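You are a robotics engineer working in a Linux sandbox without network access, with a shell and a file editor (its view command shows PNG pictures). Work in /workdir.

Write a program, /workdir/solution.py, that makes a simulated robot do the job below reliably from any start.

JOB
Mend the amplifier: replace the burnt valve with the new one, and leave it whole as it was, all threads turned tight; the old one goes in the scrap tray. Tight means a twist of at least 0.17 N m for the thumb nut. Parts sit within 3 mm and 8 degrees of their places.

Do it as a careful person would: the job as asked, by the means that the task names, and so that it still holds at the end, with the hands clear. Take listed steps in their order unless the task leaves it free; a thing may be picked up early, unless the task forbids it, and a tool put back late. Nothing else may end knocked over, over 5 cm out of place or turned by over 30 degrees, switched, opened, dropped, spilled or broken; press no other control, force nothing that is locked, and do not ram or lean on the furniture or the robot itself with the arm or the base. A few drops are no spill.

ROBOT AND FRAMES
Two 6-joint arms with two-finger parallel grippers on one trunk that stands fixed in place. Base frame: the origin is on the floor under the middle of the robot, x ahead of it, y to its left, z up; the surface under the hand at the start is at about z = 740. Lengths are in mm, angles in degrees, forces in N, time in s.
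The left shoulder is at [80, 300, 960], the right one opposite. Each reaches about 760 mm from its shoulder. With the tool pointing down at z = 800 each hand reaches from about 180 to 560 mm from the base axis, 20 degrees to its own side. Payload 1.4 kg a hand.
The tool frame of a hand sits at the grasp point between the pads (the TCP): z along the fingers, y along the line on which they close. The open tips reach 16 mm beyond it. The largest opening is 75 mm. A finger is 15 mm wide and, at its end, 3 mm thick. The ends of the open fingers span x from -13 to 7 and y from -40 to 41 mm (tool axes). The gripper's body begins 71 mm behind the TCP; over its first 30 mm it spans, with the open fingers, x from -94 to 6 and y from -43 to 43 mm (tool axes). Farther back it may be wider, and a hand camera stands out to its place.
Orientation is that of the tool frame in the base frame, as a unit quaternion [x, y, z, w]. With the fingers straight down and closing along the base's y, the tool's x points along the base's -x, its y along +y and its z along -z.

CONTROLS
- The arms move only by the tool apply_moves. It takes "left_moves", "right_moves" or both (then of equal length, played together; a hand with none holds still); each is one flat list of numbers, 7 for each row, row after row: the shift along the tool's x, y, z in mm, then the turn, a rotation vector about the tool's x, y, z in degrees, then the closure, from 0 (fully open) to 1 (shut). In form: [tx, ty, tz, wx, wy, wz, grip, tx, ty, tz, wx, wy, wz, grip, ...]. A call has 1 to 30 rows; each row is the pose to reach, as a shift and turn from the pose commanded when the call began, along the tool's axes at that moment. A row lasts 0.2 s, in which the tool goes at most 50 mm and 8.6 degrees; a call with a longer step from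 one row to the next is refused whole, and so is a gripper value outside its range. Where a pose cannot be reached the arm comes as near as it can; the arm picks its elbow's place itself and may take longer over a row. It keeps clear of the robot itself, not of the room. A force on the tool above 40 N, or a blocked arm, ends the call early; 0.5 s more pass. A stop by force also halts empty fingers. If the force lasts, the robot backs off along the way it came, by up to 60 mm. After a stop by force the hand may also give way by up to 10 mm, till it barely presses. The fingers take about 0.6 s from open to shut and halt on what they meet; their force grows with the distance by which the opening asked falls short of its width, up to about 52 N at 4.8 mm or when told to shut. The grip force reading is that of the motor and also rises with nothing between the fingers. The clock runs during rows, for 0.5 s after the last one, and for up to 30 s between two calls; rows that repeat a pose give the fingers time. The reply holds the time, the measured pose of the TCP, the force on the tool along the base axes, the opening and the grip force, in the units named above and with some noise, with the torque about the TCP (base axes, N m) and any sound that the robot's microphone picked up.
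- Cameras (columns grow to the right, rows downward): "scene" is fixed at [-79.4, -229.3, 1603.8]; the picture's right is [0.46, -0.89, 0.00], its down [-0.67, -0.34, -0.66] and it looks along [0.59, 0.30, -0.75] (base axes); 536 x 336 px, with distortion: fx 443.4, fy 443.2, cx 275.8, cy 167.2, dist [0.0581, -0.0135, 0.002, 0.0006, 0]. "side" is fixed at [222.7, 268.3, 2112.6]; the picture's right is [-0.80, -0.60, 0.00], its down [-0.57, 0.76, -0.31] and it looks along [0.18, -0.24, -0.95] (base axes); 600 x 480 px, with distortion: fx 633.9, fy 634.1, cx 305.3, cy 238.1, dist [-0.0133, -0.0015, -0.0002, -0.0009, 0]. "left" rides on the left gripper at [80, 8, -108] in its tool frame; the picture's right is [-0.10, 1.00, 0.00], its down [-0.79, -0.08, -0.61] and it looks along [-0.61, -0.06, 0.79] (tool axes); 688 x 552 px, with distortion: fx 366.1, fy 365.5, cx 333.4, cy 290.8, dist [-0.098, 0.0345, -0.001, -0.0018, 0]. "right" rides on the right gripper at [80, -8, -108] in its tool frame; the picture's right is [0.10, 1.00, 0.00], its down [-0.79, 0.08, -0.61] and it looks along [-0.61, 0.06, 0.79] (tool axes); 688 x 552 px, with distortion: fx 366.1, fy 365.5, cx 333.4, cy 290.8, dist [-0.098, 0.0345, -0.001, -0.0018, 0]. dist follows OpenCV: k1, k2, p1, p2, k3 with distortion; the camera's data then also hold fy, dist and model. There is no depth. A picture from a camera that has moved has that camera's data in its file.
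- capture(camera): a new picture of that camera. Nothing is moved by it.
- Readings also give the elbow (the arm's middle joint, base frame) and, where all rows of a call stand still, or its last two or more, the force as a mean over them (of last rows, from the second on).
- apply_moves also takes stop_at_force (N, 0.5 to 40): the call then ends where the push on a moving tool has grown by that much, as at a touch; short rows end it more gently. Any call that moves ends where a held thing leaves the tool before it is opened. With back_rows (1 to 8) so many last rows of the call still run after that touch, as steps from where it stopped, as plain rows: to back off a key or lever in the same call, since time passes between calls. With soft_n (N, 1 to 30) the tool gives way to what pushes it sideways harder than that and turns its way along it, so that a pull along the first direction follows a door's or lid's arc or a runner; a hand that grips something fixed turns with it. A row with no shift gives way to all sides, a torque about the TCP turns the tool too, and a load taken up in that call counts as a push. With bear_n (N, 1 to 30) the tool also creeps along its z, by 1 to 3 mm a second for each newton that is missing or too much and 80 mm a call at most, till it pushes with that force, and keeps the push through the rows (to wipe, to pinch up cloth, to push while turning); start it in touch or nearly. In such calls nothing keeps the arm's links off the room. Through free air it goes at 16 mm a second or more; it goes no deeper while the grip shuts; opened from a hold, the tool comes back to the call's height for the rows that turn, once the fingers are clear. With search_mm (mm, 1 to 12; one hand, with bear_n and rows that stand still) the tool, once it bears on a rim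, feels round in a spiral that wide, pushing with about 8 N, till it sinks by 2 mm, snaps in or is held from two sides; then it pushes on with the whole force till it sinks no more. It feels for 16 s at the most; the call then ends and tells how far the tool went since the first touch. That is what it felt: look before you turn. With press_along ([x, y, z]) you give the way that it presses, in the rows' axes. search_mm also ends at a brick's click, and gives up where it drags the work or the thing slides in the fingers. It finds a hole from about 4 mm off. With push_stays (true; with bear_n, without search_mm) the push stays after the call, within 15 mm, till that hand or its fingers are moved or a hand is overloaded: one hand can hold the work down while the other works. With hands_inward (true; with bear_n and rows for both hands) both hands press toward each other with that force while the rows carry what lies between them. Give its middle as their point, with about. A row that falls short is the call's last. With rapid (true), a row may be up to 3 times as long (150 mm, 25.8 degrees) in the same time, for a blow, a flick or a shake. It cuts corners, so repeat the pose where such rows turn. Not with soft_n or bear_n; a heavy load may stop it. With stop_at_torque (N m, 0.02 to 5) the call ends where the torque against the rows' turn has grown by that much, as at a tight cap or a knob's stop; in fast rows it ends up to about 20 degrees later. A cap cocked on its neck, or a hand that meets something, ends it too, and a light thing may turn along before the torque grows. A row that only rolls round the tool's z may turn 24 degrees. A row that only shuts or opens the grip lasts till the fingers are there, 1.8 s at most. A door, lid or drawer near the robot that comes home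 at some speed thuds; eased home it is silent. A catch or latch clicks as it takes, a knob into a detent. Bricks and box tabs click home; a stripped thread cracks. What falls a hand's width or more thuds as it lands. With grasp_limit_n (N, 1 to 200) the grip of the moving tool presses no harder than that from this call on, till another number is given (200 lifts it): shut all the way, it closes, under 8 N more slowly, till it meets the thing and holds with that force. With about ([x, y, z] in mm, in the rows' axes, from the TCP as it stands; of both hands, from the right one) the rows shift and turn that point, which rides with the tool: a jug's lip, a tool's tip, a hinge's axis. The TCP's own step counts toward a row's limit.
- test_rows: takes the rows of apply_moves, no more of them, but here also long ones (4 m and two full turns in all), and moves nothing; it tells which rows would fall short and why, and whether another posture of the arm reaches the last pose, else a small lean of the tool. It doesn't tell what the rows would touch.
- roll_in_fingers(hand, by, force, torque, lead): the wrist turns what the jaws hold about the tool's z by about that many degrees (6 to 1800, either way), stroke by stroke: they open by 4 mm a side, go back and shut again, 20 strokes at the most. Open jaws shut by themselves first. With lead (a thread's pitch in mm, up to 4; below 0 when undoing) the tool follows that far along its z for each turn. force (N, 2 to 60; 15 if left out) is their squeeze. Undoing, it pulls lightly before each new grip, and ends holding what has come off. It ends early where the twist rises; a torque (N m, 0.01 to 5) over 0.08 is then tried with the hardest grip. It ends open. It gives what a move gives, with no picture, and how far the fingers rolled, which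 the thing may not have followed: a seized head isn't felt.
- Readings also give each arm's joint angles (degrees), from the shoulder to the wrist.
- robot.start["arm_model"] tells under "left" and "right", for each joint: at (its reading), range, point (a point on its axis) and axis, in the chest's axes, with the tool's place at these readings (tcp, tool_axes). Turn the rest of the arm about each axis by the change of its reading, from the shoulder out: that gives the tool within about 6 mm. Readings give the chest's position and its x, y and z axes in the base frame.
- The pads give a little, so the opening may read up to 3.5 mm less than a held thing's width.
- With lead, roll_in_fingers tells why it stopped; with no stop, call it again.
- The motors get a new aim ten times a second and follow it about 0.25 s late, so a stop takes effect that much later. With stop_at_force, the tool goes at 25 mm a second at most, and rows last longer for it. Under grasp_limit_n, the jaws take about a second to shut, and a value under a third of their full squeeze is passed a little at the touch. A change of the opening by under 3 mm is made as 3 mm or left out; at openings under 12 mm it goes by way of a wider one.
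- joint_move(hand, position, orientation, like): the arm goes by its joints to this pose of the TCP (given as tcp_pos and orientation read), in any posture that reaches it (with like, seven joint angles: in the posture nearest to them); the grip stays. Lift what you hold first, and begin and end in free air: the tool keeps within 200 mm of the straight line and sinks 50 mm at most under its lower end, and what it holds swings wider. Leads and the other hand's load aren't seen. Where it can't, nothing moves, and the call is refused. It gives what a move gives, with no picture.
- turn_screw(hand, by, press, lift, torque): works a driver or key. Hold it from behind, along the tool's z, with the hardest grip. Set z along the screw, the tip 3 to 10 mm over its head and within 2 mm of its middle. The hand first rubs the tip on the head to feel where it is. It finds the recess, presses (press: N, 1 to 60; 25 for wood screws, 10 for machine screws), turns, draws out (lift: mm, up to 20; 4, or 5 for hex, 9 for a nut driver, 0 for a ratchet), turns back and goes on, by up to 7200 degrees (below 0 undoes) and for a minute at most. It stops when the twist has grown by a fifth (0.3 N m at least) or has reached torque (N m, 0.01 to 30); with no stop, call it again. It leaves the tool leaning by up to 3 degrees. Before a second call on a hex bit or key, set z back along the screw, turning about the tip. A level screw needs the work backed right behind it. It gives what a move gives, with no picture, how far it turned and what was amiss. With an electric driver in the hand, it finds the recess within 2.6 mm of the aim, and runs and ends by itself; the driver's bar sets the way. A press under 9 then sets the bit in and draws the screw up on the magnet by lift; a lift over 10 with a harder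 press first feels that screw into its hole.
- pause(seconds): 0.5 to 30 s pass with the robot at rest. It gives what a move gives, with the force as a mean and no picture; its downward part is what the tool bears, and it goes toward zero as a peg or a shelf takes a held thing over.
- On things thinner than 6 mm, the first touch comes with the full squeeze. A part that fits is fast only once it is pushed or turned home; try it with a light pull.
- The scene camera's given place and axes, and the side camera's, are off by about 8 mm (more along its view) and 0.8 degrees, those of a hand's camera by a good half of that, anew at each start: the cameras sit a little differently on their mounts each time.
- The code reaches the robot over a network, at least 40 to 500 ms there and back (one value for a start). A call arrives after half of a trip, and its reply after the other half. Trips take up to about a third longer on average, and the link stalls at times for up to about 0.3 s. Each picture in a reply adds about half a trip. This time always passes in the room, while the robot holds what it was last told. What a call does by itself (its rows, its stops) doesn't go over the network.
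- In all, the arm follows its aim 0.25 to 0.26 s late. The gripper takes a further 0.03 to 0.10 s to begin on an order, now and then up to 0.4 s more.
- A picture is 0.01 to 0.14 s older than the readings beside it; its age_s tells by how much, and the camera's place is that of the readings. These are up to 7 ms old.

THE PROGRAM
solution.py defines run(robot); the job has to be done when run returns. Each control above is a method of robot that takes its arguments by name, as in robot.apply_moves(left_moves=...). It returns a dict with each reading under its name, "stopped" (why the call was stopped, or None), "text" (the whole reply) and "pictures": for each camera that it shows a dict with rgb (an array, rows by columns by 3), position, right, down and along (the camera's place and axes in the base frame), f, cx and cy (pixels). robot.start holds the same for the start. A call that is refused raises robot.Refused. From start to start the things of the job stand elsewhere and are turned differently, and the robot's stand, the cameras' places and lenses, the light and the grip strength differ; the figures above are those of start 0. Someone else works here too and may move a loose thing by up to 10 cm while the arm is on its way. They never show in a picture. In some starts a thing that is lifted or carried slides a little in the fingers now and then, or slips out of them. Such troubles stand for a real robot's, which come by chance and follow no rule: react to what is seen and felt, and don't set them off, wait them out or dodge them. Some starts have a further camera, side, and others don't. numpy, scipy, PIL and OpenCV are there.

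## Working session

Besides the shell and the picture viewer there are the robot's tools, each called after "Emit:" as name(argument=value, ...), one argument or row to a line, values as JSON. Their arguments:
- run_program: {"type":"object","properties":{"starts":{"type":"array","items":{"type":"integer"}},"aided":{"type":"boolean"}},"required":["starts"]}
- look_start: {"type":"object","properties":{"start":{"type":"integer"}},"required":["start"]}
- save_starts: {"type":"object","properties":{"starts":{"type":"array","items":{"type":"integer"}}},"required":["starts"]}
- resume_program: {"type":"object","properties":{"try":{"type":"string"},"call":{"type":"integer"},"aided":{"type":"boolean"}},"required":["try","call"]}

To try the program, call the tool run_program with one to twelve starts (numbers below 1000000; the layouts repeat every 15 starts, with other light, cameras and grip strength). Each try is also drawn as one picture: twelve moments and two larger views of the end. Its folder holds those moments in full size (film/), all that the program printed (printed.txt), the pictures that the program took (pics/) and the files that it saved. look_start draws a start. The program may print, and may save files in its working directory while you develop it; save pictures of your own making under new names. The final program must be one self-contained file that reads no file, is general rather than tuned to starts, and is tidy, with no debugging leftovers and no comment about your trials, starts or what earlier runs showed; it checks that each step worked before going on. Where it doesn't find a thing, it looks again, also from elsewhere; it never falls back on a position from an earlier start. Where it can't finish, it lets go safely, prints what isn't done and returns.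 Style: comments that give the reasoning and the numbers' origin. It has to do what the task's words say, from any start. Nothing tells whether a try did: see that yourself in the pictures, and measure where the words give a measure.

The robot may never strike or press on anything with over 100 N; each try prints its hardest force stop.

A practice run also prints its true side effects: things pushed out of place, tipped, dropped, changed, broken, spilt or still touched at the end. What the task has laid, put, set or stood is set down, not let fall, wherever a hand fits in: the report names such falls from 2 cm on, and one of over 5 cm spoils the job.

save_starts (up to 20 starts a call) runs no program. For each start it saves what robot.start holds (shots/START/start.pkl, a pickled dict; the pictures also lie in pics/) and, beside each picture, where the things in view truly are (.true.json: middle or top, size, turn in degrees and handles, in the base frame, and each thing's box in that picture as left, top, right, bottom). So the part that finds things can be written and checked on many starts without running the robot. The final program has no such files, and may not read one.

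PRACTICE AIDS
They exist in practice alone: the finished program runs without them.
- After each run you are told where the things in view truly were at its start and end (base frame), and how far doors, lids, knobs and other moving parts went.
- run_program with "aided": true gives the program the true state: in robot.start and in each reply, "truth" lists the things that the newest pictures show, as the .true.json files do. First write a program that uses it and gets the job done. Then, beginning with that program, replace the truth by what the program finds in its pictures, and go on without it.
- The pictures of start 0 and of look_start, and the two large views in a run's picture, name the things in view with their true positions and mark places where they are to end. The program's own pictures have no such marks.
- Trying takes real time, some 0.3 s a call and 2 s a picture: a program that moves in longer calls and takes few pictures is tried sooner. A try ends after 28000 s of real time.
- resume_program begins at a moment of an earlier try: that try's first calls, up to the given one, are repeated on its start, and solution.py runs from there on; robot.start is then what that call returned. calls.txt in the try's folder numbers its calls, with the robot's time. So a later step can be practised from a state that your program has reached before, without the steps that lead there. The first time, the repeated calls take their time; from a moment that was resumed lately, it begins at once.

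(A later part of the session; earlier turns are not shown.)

```bash
cd /workdir; sed -n 1,350p src/50_job.py
```

```text
# ---------------------------------------------------------------- finding things

def search(view, spots, model, footprint, share, turns, cell, spread, others=()):
    """The best fit (x, y, yaw, quality) of model(x, y, yaw) on the table, or None.  It is tried in all
    turns wherever spots of its colour cover the given share of its footprint."""
    low = np.array([50.0, -850.0])
    grid = np.histogram2d(*spots[:, :2].T, bins=[np.arange(low[0], 950, cell), np.arange(low[1], 850, cell)])[0]
    grid = (grid > 0).astype(np.float32)
    half = int(1.3 * np.abs(footprint).max() / cell) + 1
    tried = []
    for yaw in turns:
        corners = apply(placed(0, 0, yaw), [(footprint[i], footprint[j], 0) for i, j in ((0, 2), (1, 2), (1, 3), (0, 3))])
        kernel = np.zeros((2 * half + 1, 2 * half + 1), np.float32)
        cv2.fillConvexPoly(kernel, np.int32(corners[:, 1::-1] / cell + half + 0.5), 1)
        cover = cv2.filter2D(grid, -1, kernel / kernel.sum(), borderType=cv2.BORDER_CONSTANT)
        cells = np.argwhere(cover > share)
        # Places that lie near each other share one outline.
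        for block in np.unique(cells // 28, axis=0):
            places = low + cell * (cells[(cells // 28 == block).all(1)] + 0.5)
            middle = places.mean(0)
            outline = Outline(view, model(*middle, yaw), border=100)
            if len(outline.points) > 12:
                pixels = view.project(outline.points + np.c_[places - middle, 0 * places[:, 0]][:, None])
                blur = 2 if cell * view.K[0, 0] < 4 * norm(outline.points[0] - view.eye) else 4
                score = view.edge_score(pixels, outline.gradients(), blur) / np.sqrt(len(outline.points))
                tried.append((score.max(), *places[score.argmax()], yaw))
    fits = []
    for _, x, y, yaw in sorted(tried, reverse=True)[:8]:
        bodies = model(x, y, yaw)
        pivot = Outline(view, bodies, border=100).points.mean(0)
        found = fit(view, bodies, spread, pivot, others)
        if found:
            pose = found.motion @ placed(x, y, yaw)
            # With little of the outline in view, a good match means little.
            quality = found.support / max(found.seen.sum(), 0.6 * len(Outline(view, bodies, border=300).points), 12)
            fits.append((quality, *apply(pose, pivot[2] * UP)[:2], bearing(pose[:2, 0]), found))
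    if not fits:
        return None
    quality, x, y, yaw, found = max(fits, key=lambda f: f[0])
    SHOW("search", view, found)
    return x, y, yaw, quality


def find_amplifier(view, solids):
    """Its chassis is the only large dark red thing.  The camera may be off by 8 mm and 0.8 degrees."""
    f = view.features
    red = (f[..., 1] - 0.9 * f[..., 2] > 0.35) & (view.hidden == 0)
    red = cv2.morphologyEx(red.astype(np.uint8), cv2.MORPH_OPEN, np.ones((2, 2), np.uint8))
    if not red.any():
        return None
    found = search(view, view.at_height(np.argwhere(red)[:, ::-1], DECK - 10),
                   lambda *place: [Body(solids, placed(*place), 7.0)], (-135, 135, -43, 107), 0.08,
                   range(0, 360, 6), 7.0, [8, 8, 8, 0.8, 0.8, 3])
    return found if found and found[3] > 0.22 else None


def yellow(view):
    return (view.features[..., 2] - view.features[..., 1] > 0.5) & (view.hidden == 0)


def find_tray(view):
    """It is yellow.  Its footprint lies inside its silhouette both at the height of its rim and at that
    of its foot; if that comes out too small, a part of it is hidden."""
    mask = cv2.morphologyEx(yellow(view).astype(np.uint8), cv2.MORPH_OPEN, np.ones((3, 3), np.uint8))
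    for contour in cv2.findContours(mask, cv2.RETR_EXTERNAL, cv2.CHAIN_APPROX_SIMPLE)[0]:
        if cv2.contourArea(contour) > 1500:
            rim, foot = (np.float32(view.at_height(cv2.convexHull(contour), z)[:, :2]) for z in (TRAY_RIM, TABLE + 3))
            area, footprint = cv2.intersectConvexConvex(rim, foot)
            if area > 0:
                (x, y), sides, yaw = cv2.minAreaRect(footprint)
                LOG("  tray", x, y, np.array(sides), yaw, area)
                if np.abs(np.sort(sides) - TRAY_SIZE).max() < 7 and area > 0.85 * TRAY_SIZE.prod():
                    return placed(x, y, yaw + 90 * (sides[0] > sides[1]))
    return None


def finger_tips(arm, view, pictures):
    """The camera's place relative to the open fingers, or None.  In the mean of many pictures the
    background blurs to an even tone, and the two dark tips stand out."""
    grey = np.mean(pictures, (0, 3), dtype=np.float32)
    tips = [(FINGER_TIP + (0, FULL_OPENING / 2, 0)) * (1, side, 1) for side in (-1, 1)]
    pixels = []
    for u, v in view.project(apply(view.pose @ inv(arm.given_mount), tips)).astype(int):
        patch = cv2.resize(grey[v - 45:v + 55, u - 50:u + 50], None, fx=4, fy=4, interpolation=cv2.INTER_CUBIC)
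        level = (np.percentile(patch[-40:], 10) + np.median(patch[:80])) / 2
        for _ in range(3):
            count, labels = cv2.connectedComponents((patch < level).astype(np.uint8))
            if count < 2:
                return None
            rows, columns = np.nonzero(labels == 1 + np.bincount(labels[-1], minlength=count)[1:].argmax())
            top = rows.min()
            middle = columns[rows < top + 12].mean()
            if not (24 < top < 370 and 12 < middle < 388):
                return None
            c = int(middle)
            level = (np.median(patch[top - 20:top - 8, c - 12:c + 12]) + np.median(patch[top + 14:top + 28, c - 4:c + 4])) / 2
        pixels.append((u - 50 + (middle + 0.5) / 4 - 0.5, v - 45 + top / 4 - 0.5))
    rays = view.rays(pixels) @ view.pose[:3, :3] @ arm.given_mount[:3, :3].T
    a, b = rays * np.linalg.lstsq(np.c_[-rays[0], rays[1]], tips[1] - tips[0], rcond=None)[0][:, None]
    mount = frame((tips[0] + tips[1] - a - b) / 2, arm.given_mount[:3, :3])
    LOG("tips", np.array(pixels).ravel(), b - a, mount[:3, 3] - arm.given_mount[:3, 3], mount[:3, 3] - (motion(arm.errors[12:]) @ arm.given_mount)[:3, 3])
    if norm(b - a - tips[1] + tips[0]) < 1.6 and norm(mount[:3, 3] - arm.given_mount[:3, 3]) < 30:
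        return mount
    return None


def sides_shown(pose, eyes):
    """Which degrees round a valve's base, counted from the model's line, face each eye well enough."""
    x, y, z = apply(inv(pose), np.atleast_2d(eyes)).T
    aside = np.abs(wrap(np.degrees(np.arctan2(x, -y))[:, None] - np.arange(360)))
    return (aside < 58) & (z < 2.5 * np.hypot(x, y))[:, None]


def white_line(view, pose):
    """The turn about its axis that brings the model's line onto that of a valve (or None), and
    the degrees at which it would have shown."""
    angles = np.radians(np.arange(360.0))
    normals = np.c_[np.sin(angles), -np.cos(angles), 0 * angles]
    pixels = view.project(apply(pose, 15.8 * normals[:, None] + np.arange(4, 14.0)[:, None] * UP))
    shown = sides_shown(pose, view.eye)[0] & view.shows(pixels).all(1)
    grey = np.median(view.sample(view.smooth, pixels).mean(2), 1)
    # The line is 2 mm or 8 degrees wide with black on both sides; the sheen of lamps is much wider.
    sides = np.maximum(np.roll(grey, 10), np.roll(grey, -10))
    ridge = np.log((grey + 10) / (sides + 10)) * (np.roll(shown, 8) | np.roll(shown, -8))
    peak = int(ridge.argmax())
    LOG("  line", peak, ridge[peak], shown.sum(), shown[peak])
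    if ridge[peak] < (0.35 if shown[peak] else 0.6):
        return None, shown
    around = np.arange(peak - 9, peak + 10)
    weights = np.maximum(grey[around % 360] - (grey[peak] + sides[peak]) / 2, 0)
    return float(wrap(weights @ around / weights.sum())), shown


def backed(poses, by=45.0):
    """Tool poses drawn back from a grip, half along the fingers and half up."""
    poses = np.array(poses)
    poses[..., :3, 3] += by * unit(UP - poses[..., :3, 2])
    return poses


def aslant(place, eyes):
    """For view_of: from half above."""
    return 90 - np.abs(np.degrees(np.arcsin(unit(eyes - place)[:, 2])) - 45)


def turned(pose, step):
    """A pose in all turns about its own z."""
    return np.asarray(pose)[..., None, :, :] @ np.array([placed(0, 0, yaw) for yaw in np.arange(0, 360, step)])


class Job:
    def __init__(self, robot):
        self.robot = robot
        self.arms = {hand: Arm(robot, hand) for hand in SIDE}
        self.arm = None
        self.amp, self.room = None, None      # the amplifier's pose: now, and as it was first found
        self.things = []                      # those whose place is known
        self.chassis, self.cage, self.stand, self.tray = map(Thing, ("chassis", "cage", "stand", "tray"))
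        self.old, self.new, *self.nuts = map(Thing, ("burnt valve", "new valve", "nut", "nut"))
        self.held, self.grasp = None, None    # the thing in the hand and its pose in the tool frame
        self.lost = None                      # a thing that is being sought
        self.seen_pose = None                 # its pose as the last picture showed it
        self.unseen = np.ones(360, bool)      # degrees round the new valve where its line may yet be
        self.scrapped = self.fitted = False   # how far the job has got
        self.closed, self.tight = True, list(self.nuts)
        self.trouble = None                   # what went wrong last, till it has been dealt with
        self.rng = np.random.default_rng(0)
        # Points of the table round the amplifier (in its frame), and which of them were seen bare.
        self.ground = np.mgrid[slice(*TABLE_TOP[:2], 6), slice(*TABLE_TOP[2:], 6), TABLE:TABLE + 1].reshape(3, -1).T
        self.bare = np.zeros(len(self.ground), bool)

    # -- the room

    def own_body(self):
        """Boxes: the robot's stand, mast and shoulder, with the 30 mm that its controls keep from them."""
        return [(np.eye(4), (-150, 173, -480, 480, 0, 927)), (np.eye(4), (-120, 60, -80, 80, 0, 1800)),
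                (frame(shoulder(self.arm.hand)), (-60, 92, -87, 87, -60, 102))]

    def obstacles(self, *but):
        """Boxes: the robot with its other arm, the leaflet, the wall and the things."""
        idle = next(arm for arm in self.arms.values() if arm is not self.arm)
        centres, radii = idle.spheres(idle.q)
        low, high = (centres[0] - radii[:, None]).min(0), (centres[0] + radii[:, None]).max(0)
        boxes = self.own_body() + [(np.eye(4), np.c_[low, high].ravel()), (self.room, (-400, 700, 200, 600, TABLE, 1020)),
                                   (self.room, (-900, -400, -900, 600, 0, 2000))]
        if not self.things:
            boxes.append((self.amp, (-130, 130, -53, 102, TABLE, 915)))
        elif self.lost:
            # It may be anywhere, but no higher than it was; the cage, on the valves, up to 995.
            top = np.clip(apply(self.lost.pose, HANDLE)[2] + 6, 930, 995) if self.lost is self.cage else 915
            boxes += [(self.amp, (-150, 150, -40 if self.lost in self.nuts else -100, 102, TABLE, top)),
                      (self.room, (-900, 900, -900, 900, 0, TABLE + self.lost.tallest))]
        return boxes + [box for thing in self.things if thing not in (self.held, *but) for box in thing.boxes()]

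    def travel(self, goal):
        """Go through free air, above whatever small things lie about."""
        self.arm.travel(goal, self.obstacles() + [(self.room, (-900, 900, -900, 900, 0, TABLE + 20))])

    def over_table(self, points):
        x, y, _ = np.moveaxis(apply(inv(self.room), points), -1, 0)
        return (TABLE_TOP[0] < x) & (x < TABLE_TOP[1]) & (TABLE_TOP[2] < y) & (y < TABLE_TOP[3])

    def on_table(self, thing):
        """Is it known to rest level on the table?"""
        centres, radii = thing.balls()
        return thing in self.things and thing.is_level(thing.pose) and (apply(thing.pose, centres)[:, 2] - radii).min() < TABLE + 4

    @property
    def socket(self):
        return raised(self.amp, SOCKET)

    @property
    def hole(self):
        """That of the block in which a valve can stand."""
        return raised(self.stand.pose, STAND_TOP)

    def stud(self, side):
        return self.amp @ frame((side * STUD_X, 0, CAGE_TOP))

    def outward(self, place):
        return bearing(place[:2] - shoulder(self.arm.hand)[:2])

    # -- looking

    def look(self):
        if self.held:
            self.held.pose = self.arm.pose @ self.grasp
        return self.arm.look()

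    def in_sight(self, eye, points, *but):
        others = [thing for thing in self.things if thing not in but]
        return cast(others, eye, unit(points - eye))[0] > norm(points - eye, axis=1) - 3

    def view_of(self, target, thing=None, reach=(170, 260), worth=None):
        """A picture of a place, if possible from within reach, and from as nearly above as the arm
        allows or from where a function of the camera's place is greatest (it must be above 0)."""
        arm, poses = self.arm, []
        tries = self.rng.uniform((-115, -40, -35, reach[0]), (115, 45, 35, reach[1] + 120), (2500, 4))
        for yaw, pitch, lean, far in tries:
            R = attitude(self.outward(target) + yaw, pitch, lean) @ arm.mount[:3, :3]
            poses.append(frame(target - far * unit(R @ (0, -0.42, 1)), R))    # above the finger tips
        eyes, poses = np.array(poses)[:, :3, 3], poses @ inv(arm.mount)
        q = arm.joints_for(poses)
        score = worth(eyes) if worth else np.degrees(np.arcsin(unit(eyes - target)[:, 2]))
        good = np.flatnonzero((slack(q) > 4) & (arm.clearance(q, self.obstacles()) > 20)
                              & (poses[:, 2, 3] > TABLE + 70) & (score > 0))
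        if not len(good):
            raise NoView("no place to look from")
        cost = 0.1 * np.abs(q - arm.q).max(1) + 0.4 * np.maximum(tries[:, 3] - reach[1], 0) + 100 * strain(q) - score
        good = good[np.argsort(cost[good])]
        round_it = target + np.array([far * heading(angle) for far in (6, 25) for angle in (0, 90, 180, 270)])
        self.travel(poses[max(good[:250], key=lambda i: self.in_sight(eyes[i], round_it, thing).sum())])
        return self.look()

    def view_aslant(self, thing):
        return self.view_of(apply(thing.pose, thing.middle), thing, worth=partial(aslant, thing.pose[:3, 3]))

    def match(self, view, things, spread, pivot, axes=np.eye(3)):
        """The fit of the things to a picture, or None.  spread: how far they may be off, along and about the axes."""
        others = [thing for thing in self.things if thing not in things]
        found = fit(view, things, np.kron(np.eye(2), axes) * spread, pivot, others, aloft=self.held in things)
        LOG("  match", things[0].name, found and (round(found.quality, 2), round(found.support), motion_of(found.motion, np.array(pivot)), round(found.shift, 1)))
        SHOW("match", view, found)
        return found if found and found.quality >= things[0].least and found.support >= 10 else None

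    def refit(self, view, thing, shift, turn):
        """Correct the pose of a thing that rests on something, if the picture shows it there."""
        if found := self.match(view, [thing], [shift, shift, 0.8, 0.2, 0.2, turn], apply(thing.pose, thing.middle)):
            thing.pose = found.motion @ thing.pose
        return bool(found)

    def confirm(self, thing, shift, turn):
        """The same from where the hand is, and else from elsewhere."""
        if not (self.refit(self.look(), thing, shift, turn) or self.refit(self.view_aslant(thing), thing, shift + 1, turn)):
            raise Trouble("the %s is not where it should be" % thing.name, thing)

    def open_table(self, view, *but):
        """Which ground points a picture shows, and their colour features less those of the wood."""
        points = apply(self.room, self.ground)
        pixels = view.project(points)
        seen = view.shows(pixels) & (unit(points - view.eye) @ view.pose[:3, 2] > 0.6) & (norm(points - view.eye, axis=1) < 520)
        seen[seen] = self.in_sight(view.eye, points[seen], *but)
        if seen.sum() < 100:
            raise NoView("the table is hidden")
        colours = view.sample(view.features, pixels[seen])
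        warmth = colours[:, 1] + colours[:, 2]
        return seen, colours - np.median(colours[warmth >= np.percentile(warmth, 40)], 0)

    def note_bare(self, view):
        seen, tint = self.open_table(view)
        # Shade and sheen change the wood's brightness and fade it, but keep its hue.
        self.bare[seen] = (np.abs(tint[:, 1] - tint[:, 2]) < 0.3) & (np.abs(tint[:, 1] + tint[:, 2]) < 0.62)

    def spot(self, view, thing):
        """Seek a thing all over the table in a picture; returns its pose or None."""
        if thing.name == "tray":
            return find_tray(view)
        seen, tint = self.open_table(view, thing)
        pose, footprint, height, turns, coloured = SOUGHT[thing.name]
        spots = apply(self.room, self.ground[seen][coloured(*tint.T)])
        # What is seen in front of the table lies nearer to the camera.
        spots += (view.eye - spots) * height / (view.eye[2] - TABLE)
        found = search(view, spots, lambda *place: [Body(thing.solids, pose(*place), 4.0)], footprint, 0.2, turns, 5.0,
                       [4, 4, 1, 0.2, 0.2, 4], [other for other in self.things if other is not thing])
        LOG("  spot", thing.name, found and (apply(inv(self.amp), (*found[:2], 0))[:2], round(wrap(found[2] - bearing(self.amp[:2, 0]))), round(found[3], 2)))
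        return pose(*found[:3]) if found and found[3] > max(thing.least, 0.22) else None

    def sweep_table(self):
        """Pictures of the table round the amplifier."""
        for x, y in TABLE_SPOTS:
            with suppress(NoView):
                view = self.view_of(apply(self.room, (x, y, TABLE + 15)), reach=(240, 330))
                self.note_bare(view)
                yield view

    def forget(self, thing):
        self.things = [other for other in self.things if other is not thing]
        self.lost = None if thing is self.lost else self.lost

    def lose(self, thing):
        self.forget(thing)
        self.lost = thing
        self.unseen |= thing is self.new

    def find(self, *missing):
        """Seek things all over the table."""
        for view in self.sweep_table():
            for thing in missing:
                if thing not in self.things and (pose := self.spot(view, thing)) is not None:
                    thing.pose = pose
                    self.things.append(thing)
            if all(thing in self.things for thing in missing):
                return
        raise Trouble("the %s is nowhere to be seen" % next(t.name for t in missing if t not in self.things))

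    def locate(self, thing):
        """Measure from near where a thing is now on the table; it may have been moved."""
        for _ in range(4):
            expected = apply(thing.pose, thing.middle)
            view = self.view_of(expected, thing, (200, 280))
            self.forget(thing)
            if (pose := self.spot(view, thing)) is None:
                if thing not in (self.stand, self.tray):
                    return self.retrieve(thing)
                self.find(thing)
                continue
            thing.pose = pose
            self.things.append(thing)
            if norm((apply(pose, thing.middle) - expected)[:2]) < 25:
```

```bash
cd /workdir; sed -n 351,680p src/50_job.py
```

```text
                return
        raise Trouble("the %s can't be made out" % thing.name)

    def on_amplifier(self, thing):
        return box_distance(apply(thing.pose, thing.middle), self.amp, (-130, 130, -38, 102, DECK, 930)) < 0

    def shift_amplifier(self, pose):
        """Correct its pose, and that of all that is on it."""
        for thing in self.things:
            if thing is not self.held and self.on_amplifier(thing):
                thing.pose = pose @ inv(self.amp) @ thing.pose
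        self.amp = pose

    def near_chassis(self, view, pivot):
        """The amplifier's pose as it appears from the arm's present posture."""
        things = [self.cage, self.chassis] if self.seated(self.cage, self.amp) else [self.chassis]
        if not (found := self.match(view, things, [1.5, 1.5, 1.2, 0.2, 0.2, 0.3], apply(self.amp, pivot))):
            raise Trouble("the amplifier is not where it should be", self.chassis)
        return found.motion @ self.amp

    def locate_amplifier(self):
        view = self.view_of(apply(self.amp, (0, 20, 925)), reach=(150, 230))
        found = find_amplifier(view, CHASSIS + (CAGE if self.seated(self.cage, self.amp) else INSIDE))
        LOG("  amp again", found, self.amp[:2, 3])
        if found and norm(found[:2] - self.amp[:2, 3]) > 6:
            self.shift_amplifier(placed(*found[:3]))
        self.shift_amplifier(self.near_chassis(view, (0, 0, 850)))

    def seated(self, thing, seat):
        """Is it known to stand in or on this seat, in whatever turn?"""
        off = apply(inv(seat), thing.pose[:3, 3])
        return (thing in self.things and thing is not self.held and between(thing.pose[:3, 2], UP) < 10
                and norm(off[:2]) < 6 and abs(off[2]) < 16)

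    def free_places(self, thing, places):
        """The gap round a thing in each of some places on the table, to obstacles and to what isn't bare."""
        # A single cell that looks odd among bare ones is grain.
        bare = self.bare.reshape(len(np.unique(self.ground[:, 0])), -1).astype(np.uint8)
        gaps = 6 * cv2.distanceTransform(np.pad(cv2.medianBlur(bare, 3), 1), cv2.DIST_L2, 5)
        centres, radii = thing.balls()
        points = np.einsum("nij,sj->nsi", (inv(self.room) @ places)[:, :2], np.c_[centres, np.ones(len(radii))])
        cells = np.clip(np.int32((points - self.ground[0, :2]) / 6 + 1.5), 0, np.array(gaps.shape) - 1)
        return np.minimum((gaps[cells[..., 0], cells[..., 1]] - radii).min(1), thing.room(places, self.obstacles(thing)))

    # -- choosing grips

    def rate(self, poses, thing, lift):
        """Merit of tool poses for taking or leaving a thing, with the ways back from there and up."""
        merit, obstacles = np.where(poses[..., 2, 2] < -0.3, 1.0, -9.0), self.obstacles(thing)
        for way in (poses, backed(poses), raised(poses, lift)):
            good = merit > -1
            if good.any():
                merit[good] = np.minimum(merit[good], self.arm.merit(way[good], obstacles, thing.opening))
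        return merit

    def best_place(self, thing, grasp, places, lift, costs=0.0):
        """Of the places (arranged in any shape) for a thing that is held so, the best with its merit."""
        merit = self.rate(places @ inv(grasp), thing, lift) - costs
        best = np.unravel_index(merit.argmax(), merit.shape)
        return merit[best], places[best]

    def best_hold(self, thing, holds, hold_costs, places, lifts, place_costs=0.0):
        """The best way to take a thing so that it can be put in one of the places, and its merit.
        holds: tool poses in the thing's frame; those in one row serve equally well for the places."""
        taking = self.rate(thing.pose @ holds, thing, lifts[0])
        best = -9.0, None
        useless = []    # holds like one that serves no place aren't tried
        for row in np.argsort(hold_costs - taking.max(1))[:150]:
            if taking[row].max() - hold_costs[row] <= max(best[0], -1):
                break
            hold = holds[row, taking[row].argmax()]
            if any(norm(rotvec(inv(other) @ hold)) < 13 and norm((other - hold)[:3, 3]) < 13 for other in useless):
                continue
            putting = self.best_place(thing, inv(hold), places, lifts[1], place_costs)[0]
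            useless += [hold] * int(putting < -3)
            best = max(best, (min(taking[row].max(), putting) - hold_costs[row], hold), key=lambda b: b[0])
        LOG("  hold", thing.name, best[0], best[1] is not None and (best[1][:3, 3], best[1][:3, 2]))
        return best

    # -- handling

    def take(self, thing, centred=True):
        """Note that a thing is in the fingers.  Its round part then lies midway between the pads."""
        grasp = inv(self.arm.pose) @ thing.pose
        point, axis = apply(grasp, thing.axle[0]), grasp[:3, :3] @ thing.axle[1]
        point = point - axis * (point @ axis)
        square = np.degrees(np.cross(axis, unit(axis * (1, 0, 1)))) * (abs(axis[1]) < 0.4)
        self.held, self.grasp = thing, motion(centred * np.r_[0, -point[1], 0, square], point) @ grasp
        self.arm.load = thing.load(self.grasp)
        self.press(-thing.weight)

    def press(self, force):
        """From the next move on, push the held thing down (or draw it up) with this force."""
        self.arm.effort = -force * UP, apply(self.grasp, self.held.middle)

    def let_go(self):
        self.held.pose = self.arm.pose @ self.grasp
        self.arm.effort = NO_EFFORT
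        self.arm.relax()
        self.arm.open_to(self.held.opening)
        self.held, self.arm.load = None, []

    def rise(self, height, step=8.0):
        self.arm.line(raised(self.arm.pose, height), step, learn=False)

    def back_off(self):
        """Draw the open hand away from what it has let go, as far as the joints and the robot's body allow."""
        arm, here = self.arm, self.arm.pose
        for goal in (backed(here), raised(here, 35), backed(here, 25), raised(here, 20), backed(here, 10)):
            gaps = arm.clearance(arm.joints_for([here, *blend(here, goal, 5)]), self.own_body())
            if gaps[1:].min() > np.clip(gaps[0], -90, 0) - 1:
                return arm.line(goal, learn=False)

    def pick(self, thing, hold, force, turn=2.0):
        arm = self.arm
        arm.open_to(thing.opening)
        self.travel(backed(thing.pose @ hold))
        if self.seated(thing, self.socket):
            thing.pose = self.near_chassis(self.look(), SOCKET * UP) @ inv(self.amp) @ thing.pose
        elif thing not in self.nuts or thing.is_level(thing.pose):    # a fallen nut has just been measured
            self.confirm(thing, 2.5, turn)
        if norm((backed(thing.pose @ hold) - arm.pose)[:3, 3]) > 15:
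            self.travel(backed(thing.pose @ hold))
        arm.approach(thing.pose @ hold, level=1.0, height=1.5, turn=1.5, tries=5)
        width = arm.grip(force)
        LOG("  grip", thing.name, width)
        if not thing.fills(width):
            raise Trouble("the fingers missed the %s" % thing.name, thing)
        self.take(thing)

    def lift_of(self, thing):
        """How far it has to rise to be clear of what is round it."""
        return max(885 - apply(thing.pose, thing.middle)[2], 30) if self.on_amplifier(thing) else 30

    def fetch(self, thing, holds, hold_costs, places, place_costs, force):
        """Take a loose thing so that it can be put in one of the places, and lift it."""
        lift = self.lift_of(thing)
        merit, hold = self.best_hold(thing, holds, hold_costs, places, (lift, 30), place_costs)
        if merit < -0.9:
            raise Trouble("no grip on the %s" % thing.name, thing)
        self.pick(thing, hold, force)
        self.rise(lift)

    def check_grasp(self, plain=5):
        """See that the held thing lies in the fingers as it did.  It can only slide and turn between
        the pads.  One picture tells depth poorly, so a change counts only if it shows plainly."""
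        thing, view, pose = self.held, self.look(), self.arm.pose
        if not thing.fills(self.arm.opening):
            raise Trouble("the %s has slipped out of the fingers" % thing.name, thing)
        found = self.match(view, [thing], [3, 0.7, 3, 0.7, 4, 0.7], pose[:3, 3], pose[:3, :3])
        LOG("  truth", TRUE(self, thing))
        self.seen_pose = found.motion @ thing.pose if found else thing.pose
        if found and found.shift > plain:
            thing.pose = self.seen_pose
            self.take(thing, centred=plain > 0)
        return view

    def lower(self, place, force=2.0, within=5.0):
        """Bring the held thing straight down till it rests on its place."""
        for force in (force, 2 * force):
            self.press(force)
            self.rise(-2 - max(self.height_over(place), 0), step=2)
            LOG("  lower", motion_of(self.arm.pose @ self.grasp @ inv(place), place[:3, 3]), self.arm.reply[self.arm.hand + "_contact_force"], TRUE(self, self.held))
            if self.height_over(place) < 1.5:
                return
        if self.height_over(place) > within:
            raise Trouble("the %s doesn't come down" % self.held.name)

    def set_down(self, place):
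        """Put the held thing on something flat."""
        (self.carry_nut if self.held in self.nuts else self.travel)(raised(place, 30) @ inv(self.grasp))
        self.check_grasp()
        self.arm.approach(raised(place, 5) @ inv(self.grasp), level=1.2, height=2.5, turn=1.5, tries=3)
        self.lower(place, within=12)
        self.let_go()
        self.back_off()

    def insert(self, seat, entry, tip, play=1.2, turn=1.0, keyed=False):
        """Feel the held thing into or onto its seat, which its tip first meets from entry mm above.
        The fits take it from about play mm off, and pictures and joints are each good to about a
        millimetre; along a flat line of sight only to two or three.  So it is tried with a light touch,
        each time where the seat is then most likely to be."""
        arm, point = self.arm, apply(self.grasp, tip)
        sight = unit(apply(seat, tip) - (arm.pose @ arm.mount)[:3, 3])
        along = unit(sight[:2])
        axes = np.array([along / np.clip(norm(sight[:2]) / abs(sight[2]), 1.3, 2.4), along[::-1] * (-1, 1) / 1.1])
        cells = np.mgrid[-7:7.1:0.25, -7:7.1:0.25].reshape(2, -1).T
        chance, drift = (1 + ((cells @ axes.T) ** 2).sum(1) / 5) ** -3.5, np.zeros(2)
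        rim = entry + 2

        def offset():
            return apply(arm.pose, point) - apply(seat, tip)

        for _ in range(14):
            aim = cells[chance.argmax()] - drift
            arm.approach(frame((*aim, entry + 4)) @ seat @ inv(self.grasp), point, level=0.6, height=1.6, turn=turn, tries=4)
            # A plain drop leaves the joints at rest that could carry the tip sideways.
            start = offset()
            self.rise(entry - 2.5 - start[2], step=1.5)
            landed = offset()
            self.press(2.5)
            self.rise(-4, step=2)
            # On the rim the arm gives by up to 4 mm, so only half of the way in counts.
            if entry / 2 < offset()[2] < entry - 2.5:
                self.rise(-4, step=2)
            LOG("  peck", aim, start, landed, offset(), TRUE(self, self.held))
            # A keyed thing that stands a little lower than on the rim has its spigot in, but not its pins.
            rim = max(rim, offset()[2])
            if offset()[2] < entry / 2 or keyed and offset()[2] < rim - 1.8 and self.find_key(seat, entry):
                return
            for place in (landed, offset()):
                chance *= 1 - 0.7 * np.exp(-((cells - place[:2]) ** 2).sum(1) / (2 * (0.72 * play) ** 2))
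            drift += 0.4 * ((landed - start)[:2] - drift)
            self.press(-self.held.weight)
            self.rise(entry + 3 - offset()[2], step=2)
        raise Trouble("the %s doesn't go in" % self.held.name)

    def find_key(self, seat, entry):
        """Turn the pressed valve to and fro till it sinks.  Its pins go in from 4 degrees off, and
        the next pin is 45 degrees on."""
        start = self.arm.pose @ self.grasp
        for angle in (6, -6, 12, -12, 18, -18, 0):
            self.arm.line(start @ placed(0, 0, angle, -3) @ inv(self.grasp), step=4, learn=False)
            LOG("  key", angle, self.height_over(seat), TRUE(self, self.held))
            if self.height_over(seat) < entry - 4:
                self.grasp = self.grasp @ placed(0, 0, -angle)
                return True
        return False

    def push(self, force):
        """Press the held thing down on what it has entered, leaving it free to follow sideways."""
        self.press(force)
        self.rise(-3, step=1)

    def height_over(self, place):
        return (self.arm.pose @ self.grasp - place)[2, 3]

    # -- getting to know the place

    def find_work(self):
        """The amplifier's rough place, from the fixed cameras or else from those of the hands."""
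        for arm in self.arms.values():
            arm.sure = True    # the rough aim is near enough for a move that is a plain shift
            arm.line(raised(arm.pose, 985 - arm.pose[2, 3]), step=25, learn=False)
            arm.sure = False
        fixed = [camera for camera in self.robot.start["pictures"] if camera not in SIDE]
        found = [find_amplifier(View(self.robot.capture(camera=camera)["pictures"][camera]), CLOSED) for camera in fixed]
        for arm in self.arms.values():
            for yaw in (0, -35, -70):
                if not any(found):
                    arm.line(frame((280, 300 * SIDE[arm.hand], 1010), attitude(yaw * SIDE[arm.hand], 45)), step=25)
                    found.append(find_amplifier(arm.look(), CLOSED))
        LOG("amp", found)
        if not any(found):
            raise Trouble("the amplifier is nowhere to be seen")
        self.amp = self.room = placed(*max(filter(None, found), key=lambda f: f[3])[:3])
        self.arm = min(self.arms.values(), key=lambda arm: norm(shoulder(arm.hand)[:2] - self.amp[:2, 3]))

    def calibrate(self):
        """Learn the arm's errors and the amplifier's place together, from pictures in varied postures."""
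        arm, rough = self.arm, self.amp
        deviation = np.r_[arm.UNKNOWN, 18, 18, 3]
        # What no offset explains (flex and play) is about 0.4 mm and 0.1 degree.
        scatter = np.diag(np.array([0.4, 0.4, 0.45, 0.11, 0.11, 0.11]) ** 2)
        pivot = np.array([0, 0, 860.0])

        def seen_amp(q, x):
            return inv(arm.camera_pose(q, x[:-3])) @ rough @ placed(*x[-3:])

        def slopes(q, x):
            back = inv(seen_amp(q, x))
            return np.transpose([motion_of(back @ seen_amp(q, x + d), pivot) for d in 0.01 * np.eye(len(x))]) / 0.01

        x, covariance, sightings, pictures = 0 * deviation, np.diag(deviation ** 2), [], []
        rng = np.random.default_rng(0)
        for _ in range(18):
            if len(sightings) >= 10 and (mount := finger_tips(arm, view, pictures)) is not None:
                arm.mount = mount
                self.room = self.chassis.pose = self.cage.pose = self.amp
                self.old.pose = self.socket
                for nut, side in zip(self.nuts, (1, -1)):
                    nut.pose = self.stud(side)
                self.things = [self.chassis, self.cage, self.old, *self.nuts]
                return
            # Of some postures that show the amplifier above the fingers, take the one that tells most.
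            poses = []
            for _ in range(500):
                out = bearing(self.amp[:2, 3] - shoulder(arm.hand)[:2])
                R = attitude(out + rng.uniform(-95, 95), rng.uniform(-5, 45), rng.uniform(-30, 30)) @ arm.mount[:3, :3]
                ray = R @ (rng.uniform(-0.15, 0.15), rng.uniform(-0.45, -0.3), 1)
                eye = apply(self.amp, (rng.uniform(-40, 40), 15, 850)) - rng.uniform(190, 260) * ray
                poses.append(frame(eye, R) @ inv(arm.mount))
            qs, gap = arm.joints_for(poses), 30 if sightings else 55
            good = np.flatnonzero((arm.clearance(qs, self.obstacles()) > gap) & (slack(qs) > 5) & (strain(qs) == 0)
                                  & ((poses @ arm.mount)[:, 2, 3] > 960))[:25]
            gains = [np.linalg.slogdet((J := slopes(qs[i], x)) @ covariance @ J.T + scatter)[1]
                     - 0.002 * np.abs(qs[i] - arm.q).max() for i in good]
            arm.travel(poses[good[np.argmax(gains)]], self.obstacles(), gap - 5)
            view, q = arm.look(), arm.joints
            pictures.append(view.rgb)
            # Fit in the amplifier's frame, where the pose's uncertainty is known.
            view.pose = inv(seen_amp(q, x))
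            J = slopes(q, x)
            spread = np.linalg.cholesky(J @ covariance @ J.T + 6 * scatter)
            found = fit(view, [Body(CLOSED + SLOTS)], spread, pivot)
            LOG("cal", q.round(), found and (round(found.quality, 2), round(found.support), found.z))
            SHOW("cal", view, found)
            if not found or found.quality < 0.3 or found.support < 60:
                continue
            sightings.append((q, seen_amp(q, x) @ found.motion, inv(inv(found.information + 1e-3 * np.eye(6)) + scatter)))
            for _ in range(3):
                H, g = np.diag(deviation ** -2.0), -x / deviation ** 2
                for q, seen, weight in sightings:
                    J, miss = slopes(q, x), motion_of(inv(seen_amp(q, x)) @ seen, pivot)
                    weight = weight / (1 + miss @ weight @ miss / 30) if len(sightings) > 3 else weight
                    H, g = H + J.T @ weight @ J, g + J.T @ weight @ miss
                covariance = inv(H)
                x = x + covariance @ g
            arm.errors, self.amp = x[:-3], rough @ placed(*x[-3:])
            LOG("   x", x, np.array([motion_of(inv(seen_amp(q, x)) @ seen, pivot) for q, seen, _ in sightings]).std(0))
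        raise Trouble("could not measure the arm against the amplifier")
```

```bash
cd /workdir; cat src/52_fallen.py
```

```text
    # -- things that have fallen

    def colour_map(self, view, thing):
        """An image that is 1 where a picture's colour may be the thing's, 0 where it can't, and a half
        where that can't be told.  The cage is grey, a nut is brass, a valve is unlike what it covers."""
        pixels = np.mgrid[1:view.width:3, 1:view.height:3].T
        rays = view.rays(pixels)
        depth, face = cast(self.things, view.eye, rays)
        shown = self.over_table(view.eye + depth[:, None] * rays)
        if thing in self.nuts:    # the other nut and the tray have the same colour
            covers = [Body([(None, (0, 0, 15, -2, 16))], nut.pose) for nut in self.nuts if nut in self.things]
            shown &= cast(covers + [Body([(None, (-46, 46, -68, 68, TABLE, TRAY_RIM + 2))], self.tray.pose)], view.eye, rays)[1] == 0
        face, shown = (cv2.resize(np.int16(part).reshape(pixels.shape[:2]), (view.width, view.height),
                                  interpolation=cv2.INTER_NEAREST) for part in (face, shown))
        shown = (shown > 0) & (view.hidden == 0)
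        if (shown & (face == 0)).sum() < 900:
            raise NoView("the table is hidden")
        light, red, yellow = np.moveaxis(view.features - np.median(view.features[shown & (face == 0)], 0), -1, 0)
        if thing is self.cage:
            like = -(red + yellow + 0.4) / 0.3
        elif thing in self.nuts:
            # Brass is at 0.6, the cream panel at 0.2.  Where it mirrors a lamp it is nearly white.
            like = np.maximum((yellow - red - 0.2) / 0.2, np.minimum((light - 0.14) / 0.08, (-red - 0.2) / 0.15))
        else:
            like = np.full(face.shape, 0.5)
            for index in np.unique(face[shown & (face >= 0)]):
                part = shown & (face == index)
                colours = view.features[part]
                like[part] = norm((colours - np.median(colours, 0)) * (0.6, 1, 1), axis=1) / 0.15 - 1.5
        return cv2.GaussianBlur(np.float32(np.where(shown, np.clip(like, 0, 1), 0.5)), (0, 0), 0.8)

    def below(self, place):
        """The point under a place on the table or on a known thing."""
        return place - cast(self.things, place, -UP[None])[0] * UP if place[2] > TABLE else place

    def resting_places(self, thing, target):
        """For each attitude of a thing: the places of its middle, if it is let down on the known
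        things at each point of a grid round the target."""
        cell = 2 * thing.step
        inner, count = int(140 / cell), int(280 / cell)
        grid = target + cell * np.moveaxis(np.mgrid[-count:count, -count:count, :1], 0, -1)[:, :, 0]
        sky = target + 1e5 * UP
        rays = unit(grid.reshape(-1, 3) - sky)
        height = np.float32(sky[2] + cast(self.things, sky, rays)[0] * rays[:, 2]).reshape(grid.shape[:2])
        centres, radii = thing.balls()
        width = 2 * int(0.7 * radii.min() / cell) + 1
        height = cv2.dilate(height, cv2.getStructuringElement(cv2.MORPH_ELLIPSE, (width, width)))
        i, j = (np.array(np.nonzero(self.over_table(grid[inner:-inner, inner:-inner]))) + inner)
        for R in thing.attitudes():
            offsets = (centres - thing.middle) @ R.T
            under = radii - offsets[:, 2]
            # The spheres tell what it rests on; its edges tell better how low it reaches.
            under += thing.rest_height(R) - under.max()
            di, dj = np.int32(np.round(offsets[:, :2].T / cell))[..., None]
            yield R, np.c_[grid[i, j, :2], (height[i + di, j + dj] + under[:, None]).max(0)]

    def guess_poses(self, view, thing, target, colours):
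        """The likeliest poses of a fallen thing: those in which it covers its colours and lies on edges."""
        centres, guesses = thing.balls()[0] - thing.middle, {True: [], False: []}
        for R, places in self.resting_places(thing, target):
            places = places[view.sample(colours, view.project(places)) > 0.4]
            if len(places):
                places = places[view.sample(colours, view.project(places[:, None] + centres @ R.T)).mean(1) > 0.6]
            # Places that lie near each other share one outline.
            blocks = (places - target + 50) // (100, 100, 40)
            for block in np.unique(blocks, axis=0):
                near = places[(blocks == block).all(1)]
                middle = near[norm(near - near.mean(0), axis=1).argmin()]
                outline = Outline(view, [Body(thing.solids, tool_at(middle, R, thing.middle), 2 * thing.step)], self.things, 50)
                if len(outline.points) > 8:
                    score = view.edge_score(view.project(outline.points + (near - middle)[:, None]), outline.gradients(), 2)
                    pose = tool_at(near[score.argmax()], R, thing.middle)
                    guesses[thing.is_level(pose)].append((-score.max() / np.sqrt(len(outline.points)), pose))
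        return [pose for level, count in ((True, 5), (False, 8))
                for _, pose in sorted(guesses[level], key=lambda guess: guess[0])[:count]]

    def weigh(self, view, colours, thing, pose, covariance):
        """Fit a guess to a picture.  Returns how well it is borne out, and its new pose and covariance."""
        middle = apply(pose, thing.middle)
        body = Body(thing.solids, pose, thing.step)
        found = fit(view, [body], np.linalg.cholesky(covariance), middle, self.things)
        if not found:
            return 0.0, pose, covariance
        body.pose = found.motion @ pose
        # With little of the outline in view, a good match means little.
        quality = found.support / max(found.seen.sum(), 0.6 * len(Outline(view, [body], border=300).points), 12)
        inside = thing.inner_points() @ body.pose[:3, :3].T + body.pose[:3, 3]
        share = view.sample(colours, view.project(inside)).mean()
        LOG("   weigh", apply(inv(self.amp), apply(body.pose, thing.middle)).round(), round(between(body.pose[:3, 2], UP)), thing.is_level(pose), quality, share)
        SHOW("weigh", view, found)
        # A second picture is taken from another posture, which is good to a millimetre or so.
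        return quality * min(share / 0.6, 1), body.pose, inv(inv(covariance) + found.information) + np.diag([1.5] * 3 + [0.1] * 3)

    def free_seats(self, thing):
        """The seats into which a thing may have dropped."""
        if thing is self.cage:
            return [self.amp]
        return [seat for seat in (self.hole, self.socket) if not (self.seated(self.old, seat) or self.seated(self.new, seat))]

    def view_anew(self, place, views):
        """A close picture of a place from a side that the given ones don't show."""
        def apart(eyes):
            rays = unit(eyes - place)
            angles = np.degrees(np.arccos(np.clip(rays @ unit([view.eye for view in views] - place).T, -1, 1)))
            return np.minimum(angles.min(1), 45) + 30 * rays[:, 2]

        return self.view_of(place, reach=(150, 220), worth=apart)

    def look_for(self, thing, view, target):
        """Seek a fallen thing round a place in a picture, and make sure of it from a second side."""
        colours = self.colour_map(view, thing)
        # Lying level is likelier than leaning on something, and it fits less readily by chance.
        guesses = [(pose, [3, 3, 1.5, 1, 1, 5], 1.15) if thing.is_level(pose) else (pose, [3, 3, 5, 7, 7, 7], 1)
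                   for pose in self.guess_poses(view, thing, target, colours)]
        guesses += [(raised(seat, 6), [3, 3, 7, 3, 3, 2], 1.15) for seat in self.free_seats(thing)]
        first = [(odds, *self.weigh(view, colours, thing, pose, np.diag(np.square(spread, dtype=float))))
                 for pose, spread, odds in guesses]
        first = sorted([f for f in first if f[1] > thing.least], key=lambda f: -f[0] * f[1])
        if not first:
            return None
        view = self.view_anew(apply(first[0][2], thing.middle), [view])
        colours, best = self.colour_map(view, thing), (0, None)
        for odds, before, pose, covariance in first[:6]:
            quality, pose, _ = self.weigh(view, colours, thing, pose, covariance)
            if quality > 0.8 * thing.least and odds * (before + quality) > best[0]:
                best = odds * (before + quality), pose
        return best[1]

    def brass_spots(self, view, nut):
        """The places of brass patches in a picture that may be a nut, which covers 280 to 520 mm2."""
        mask = cv2.morphologyEx(np.uint8(self.colour_map(view, nut) > 0.6), cv2.MORPH_OPEN, np.ones((3, 3), np.uint8))
        _, _, stats, centres = cv2.connectedComponentsWithStats(mask)
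        rays = view.rays(np.nan_to_num(centres))
        depths = cast(self.things, view.eye, rays)[0] - 10
        areas = stats[:, 4] * (depths / view.K[0, 0]) ** 2 * (rays @ view.pose[:3, 2]) ** 3
        LOG("  brass", [(apply(inv(self.amp), view.eye + d * r).round().tolist(), round(a)) for d, r, a in zip(depths, rays, areas) if 60 < a < 3000])
        return (view.eye + depths[:, None] * rays)[(120 < areas) & (areas < 800)]

    def nut_shapes(self, view, nut, place):
        """For each attitude of a nut within 12 mm of a place: the area in which its silhouette and its
        dark bore agree with a picture, the share of agreement, and a point in line with its middle."""
        cell, sight = 0.6, unit(place - view.eye)
        across = unit(np.cross(sight, view.pose[:3, 1]))
        grid = place + cell * np.mgrid[-50:51, -50:51].T @ np.array([across, np.cross(sight, across)])
        pixels = view.project(grid)
        brass = 2 * view.sample(self.colour_map(view, nut), pixels, 0.5) - 1
        brass[cast(self.things, view.eye, unit(grid - view.eye).reshape(-1, 3))[0].reshape(brass.shape)
              < norm(place - view.eye) - 15] = 0
        light = np.uint8(view.sample(view.smooth, pixels)[..., :2].mean(2))
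        dark = np.clip((1 - light / (cv2.medianBlur(light, 23) + 1.0)) / 0.15 - 1, -1, 1)
        picture, body = np.float32(np.dstack([brass, dark])), Body(NUT)
        rays = unit(grid[20:-20, 20:-20] - view.eye).reshape(-1, 3)
        shapes = []
        for R in nut.attitudes():
            body.pose, face = tool_at(place, R, NUT_HEAD), np.full(len(rays), -1)
            body.intercept(view.eye, rays, np.full(len(rays), np.inf), face)
            bore = face // 2 == FACE_INDEX["bore"] // 2
            model = np.float32(np.c_[(face >= 0) & ~bore, bore]).reshape(61, 61, 2)
            _, score, _, (u, v) = cv2.minMaxLoc(cv2.matchTemplate(picture, model, cv2.TM_CCORR))
            found = np.maximum(brass[v:v + 61, u:u + 61], 0).ravel()
            shapes.append((score * cell ** 2, found[face >= 0].sum() / np.maximum(found, face >= 0).sum(), grid[v + 30, u + 30]))
        return [np.array(part) for part in zip(*shapes)]

    def examine_nut(self, nut, place):
        """The pose of a nut near a place, from three sides, or None if what lies there isn't one."""
        views = [self.view_of(place, reach=(150, 220), worth=partial(aslant, place))]
        for _ in range(2):
            views.append(self.view_anew(place, views))
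        scores, shares, points = (np.array(part) for part in zip(*(self.nut_shapes(view, nut, place) for view in views)))
        # Its middle is where the lines of sight meet.
        rays = unit(points - [[view.eye] for view in views])
        square = np.eye(3) - rays[..., None] * rays[..., None, :]
        middles = np.linalg.solve(square.sum(0) + 1e-3 * np.eye(3), (square @ points[..., None]).sum(0) + 1e-3 * place[:, None])[..., 0]
        misses = norm(square @ (points - middles)[..., None], axis=(2, 3)).mean(0)
        turns = np.array(nut.attitudes())
        rests = self.below(np.median(middles, 0))[2] + nut.rest_height(turns)
        # Unless it leans on something, it lies in one of its four ways, and at that way's height.
        leaning = ~np.isin(np.degrees(np.arccos(turns[:, 2, 2])).round(), NUT_RESTS)
        aloft = middles[:, 2] - rests
        total = scores.mean(0) - 4 * misses ** 2 - np.minimum(3 * aloft ** 2 + 15 * leaning, 30 + 200 * (aloft < 0))
        best = total.argmax()
        LOG("  examine", apply(inv(self.amp), middles[best]), shares[:, best], scores[:, best].round(), round(misses[best], 1), round(middles[best, 2] - rests[best], 1), round(between(turns[best, :, 2], UP)), round(bearing(turns[best, :, 2])), {t: int(total[np.degrees(np.arccos(turns[:, 2, 2])).round() == t].max()) for t in range(0, 181, 15)})
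        if np.median(shares[:, best]) < 0.63 or misses[best] > 4:
            return None
        if aloft[best] < 3:
            middles[best, 2] = rests[best]
        return tool_at(middles[best], turns[best], NUT_HEAD)

    def sightings(self, thing):
        """Poses in which a lost thing is seen, beginning where it was last."""
        last = self.below(apply(thing.pose, thing.middle))
        places = apply(self.room, [(x, y, TABLE) for x, y in TABLE_SPOTS] + [(x, 40, DECK) for x in (-70, 70)])
        tried = []
        for target in np.array([last, *places[np.argsort(norm(places - last, axis=1))]]) + 15 * UP:
            with suppress(NoView):
                view = self.view_of(target, reach=(190, 270))
                if thing not in self.nuts:
                    yield self.look_for(thing, view, target)
                    continue
                for spot in sorted(self.brass_spots(view, thing), key=lambda spot: norm(spot - last)):
                    if all(norm(spot - other) > 10 for other in tried):
                        tried.append(spot)
                        yield self.examine_nut(thing, spot)

    def retrieve(self, thing):
        """Find a thing that has fallen or been moved."""
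        self.lose(thing)
        pose = next((pose for pose in self.sightings(thing) if pose is not None), None)
        if pose is None:
            raise Trouble("the %s is nowhere to be seen" % thing.name)
        # The cage looks the same either way round, and is to stay as it was.
        flipped = thing is self.cage and pose[:3, 0] @ thing.pose[:3, 0] < 0
        thing.pose, self.lost = pose @ placed(0, 0, 180 * flipped), None
        self.things.append(thing)
        LOG("  retrieved", thing.name, apply(inv(self.amp), apply(pose, thing.middle)), TRUE(self, thing))
```

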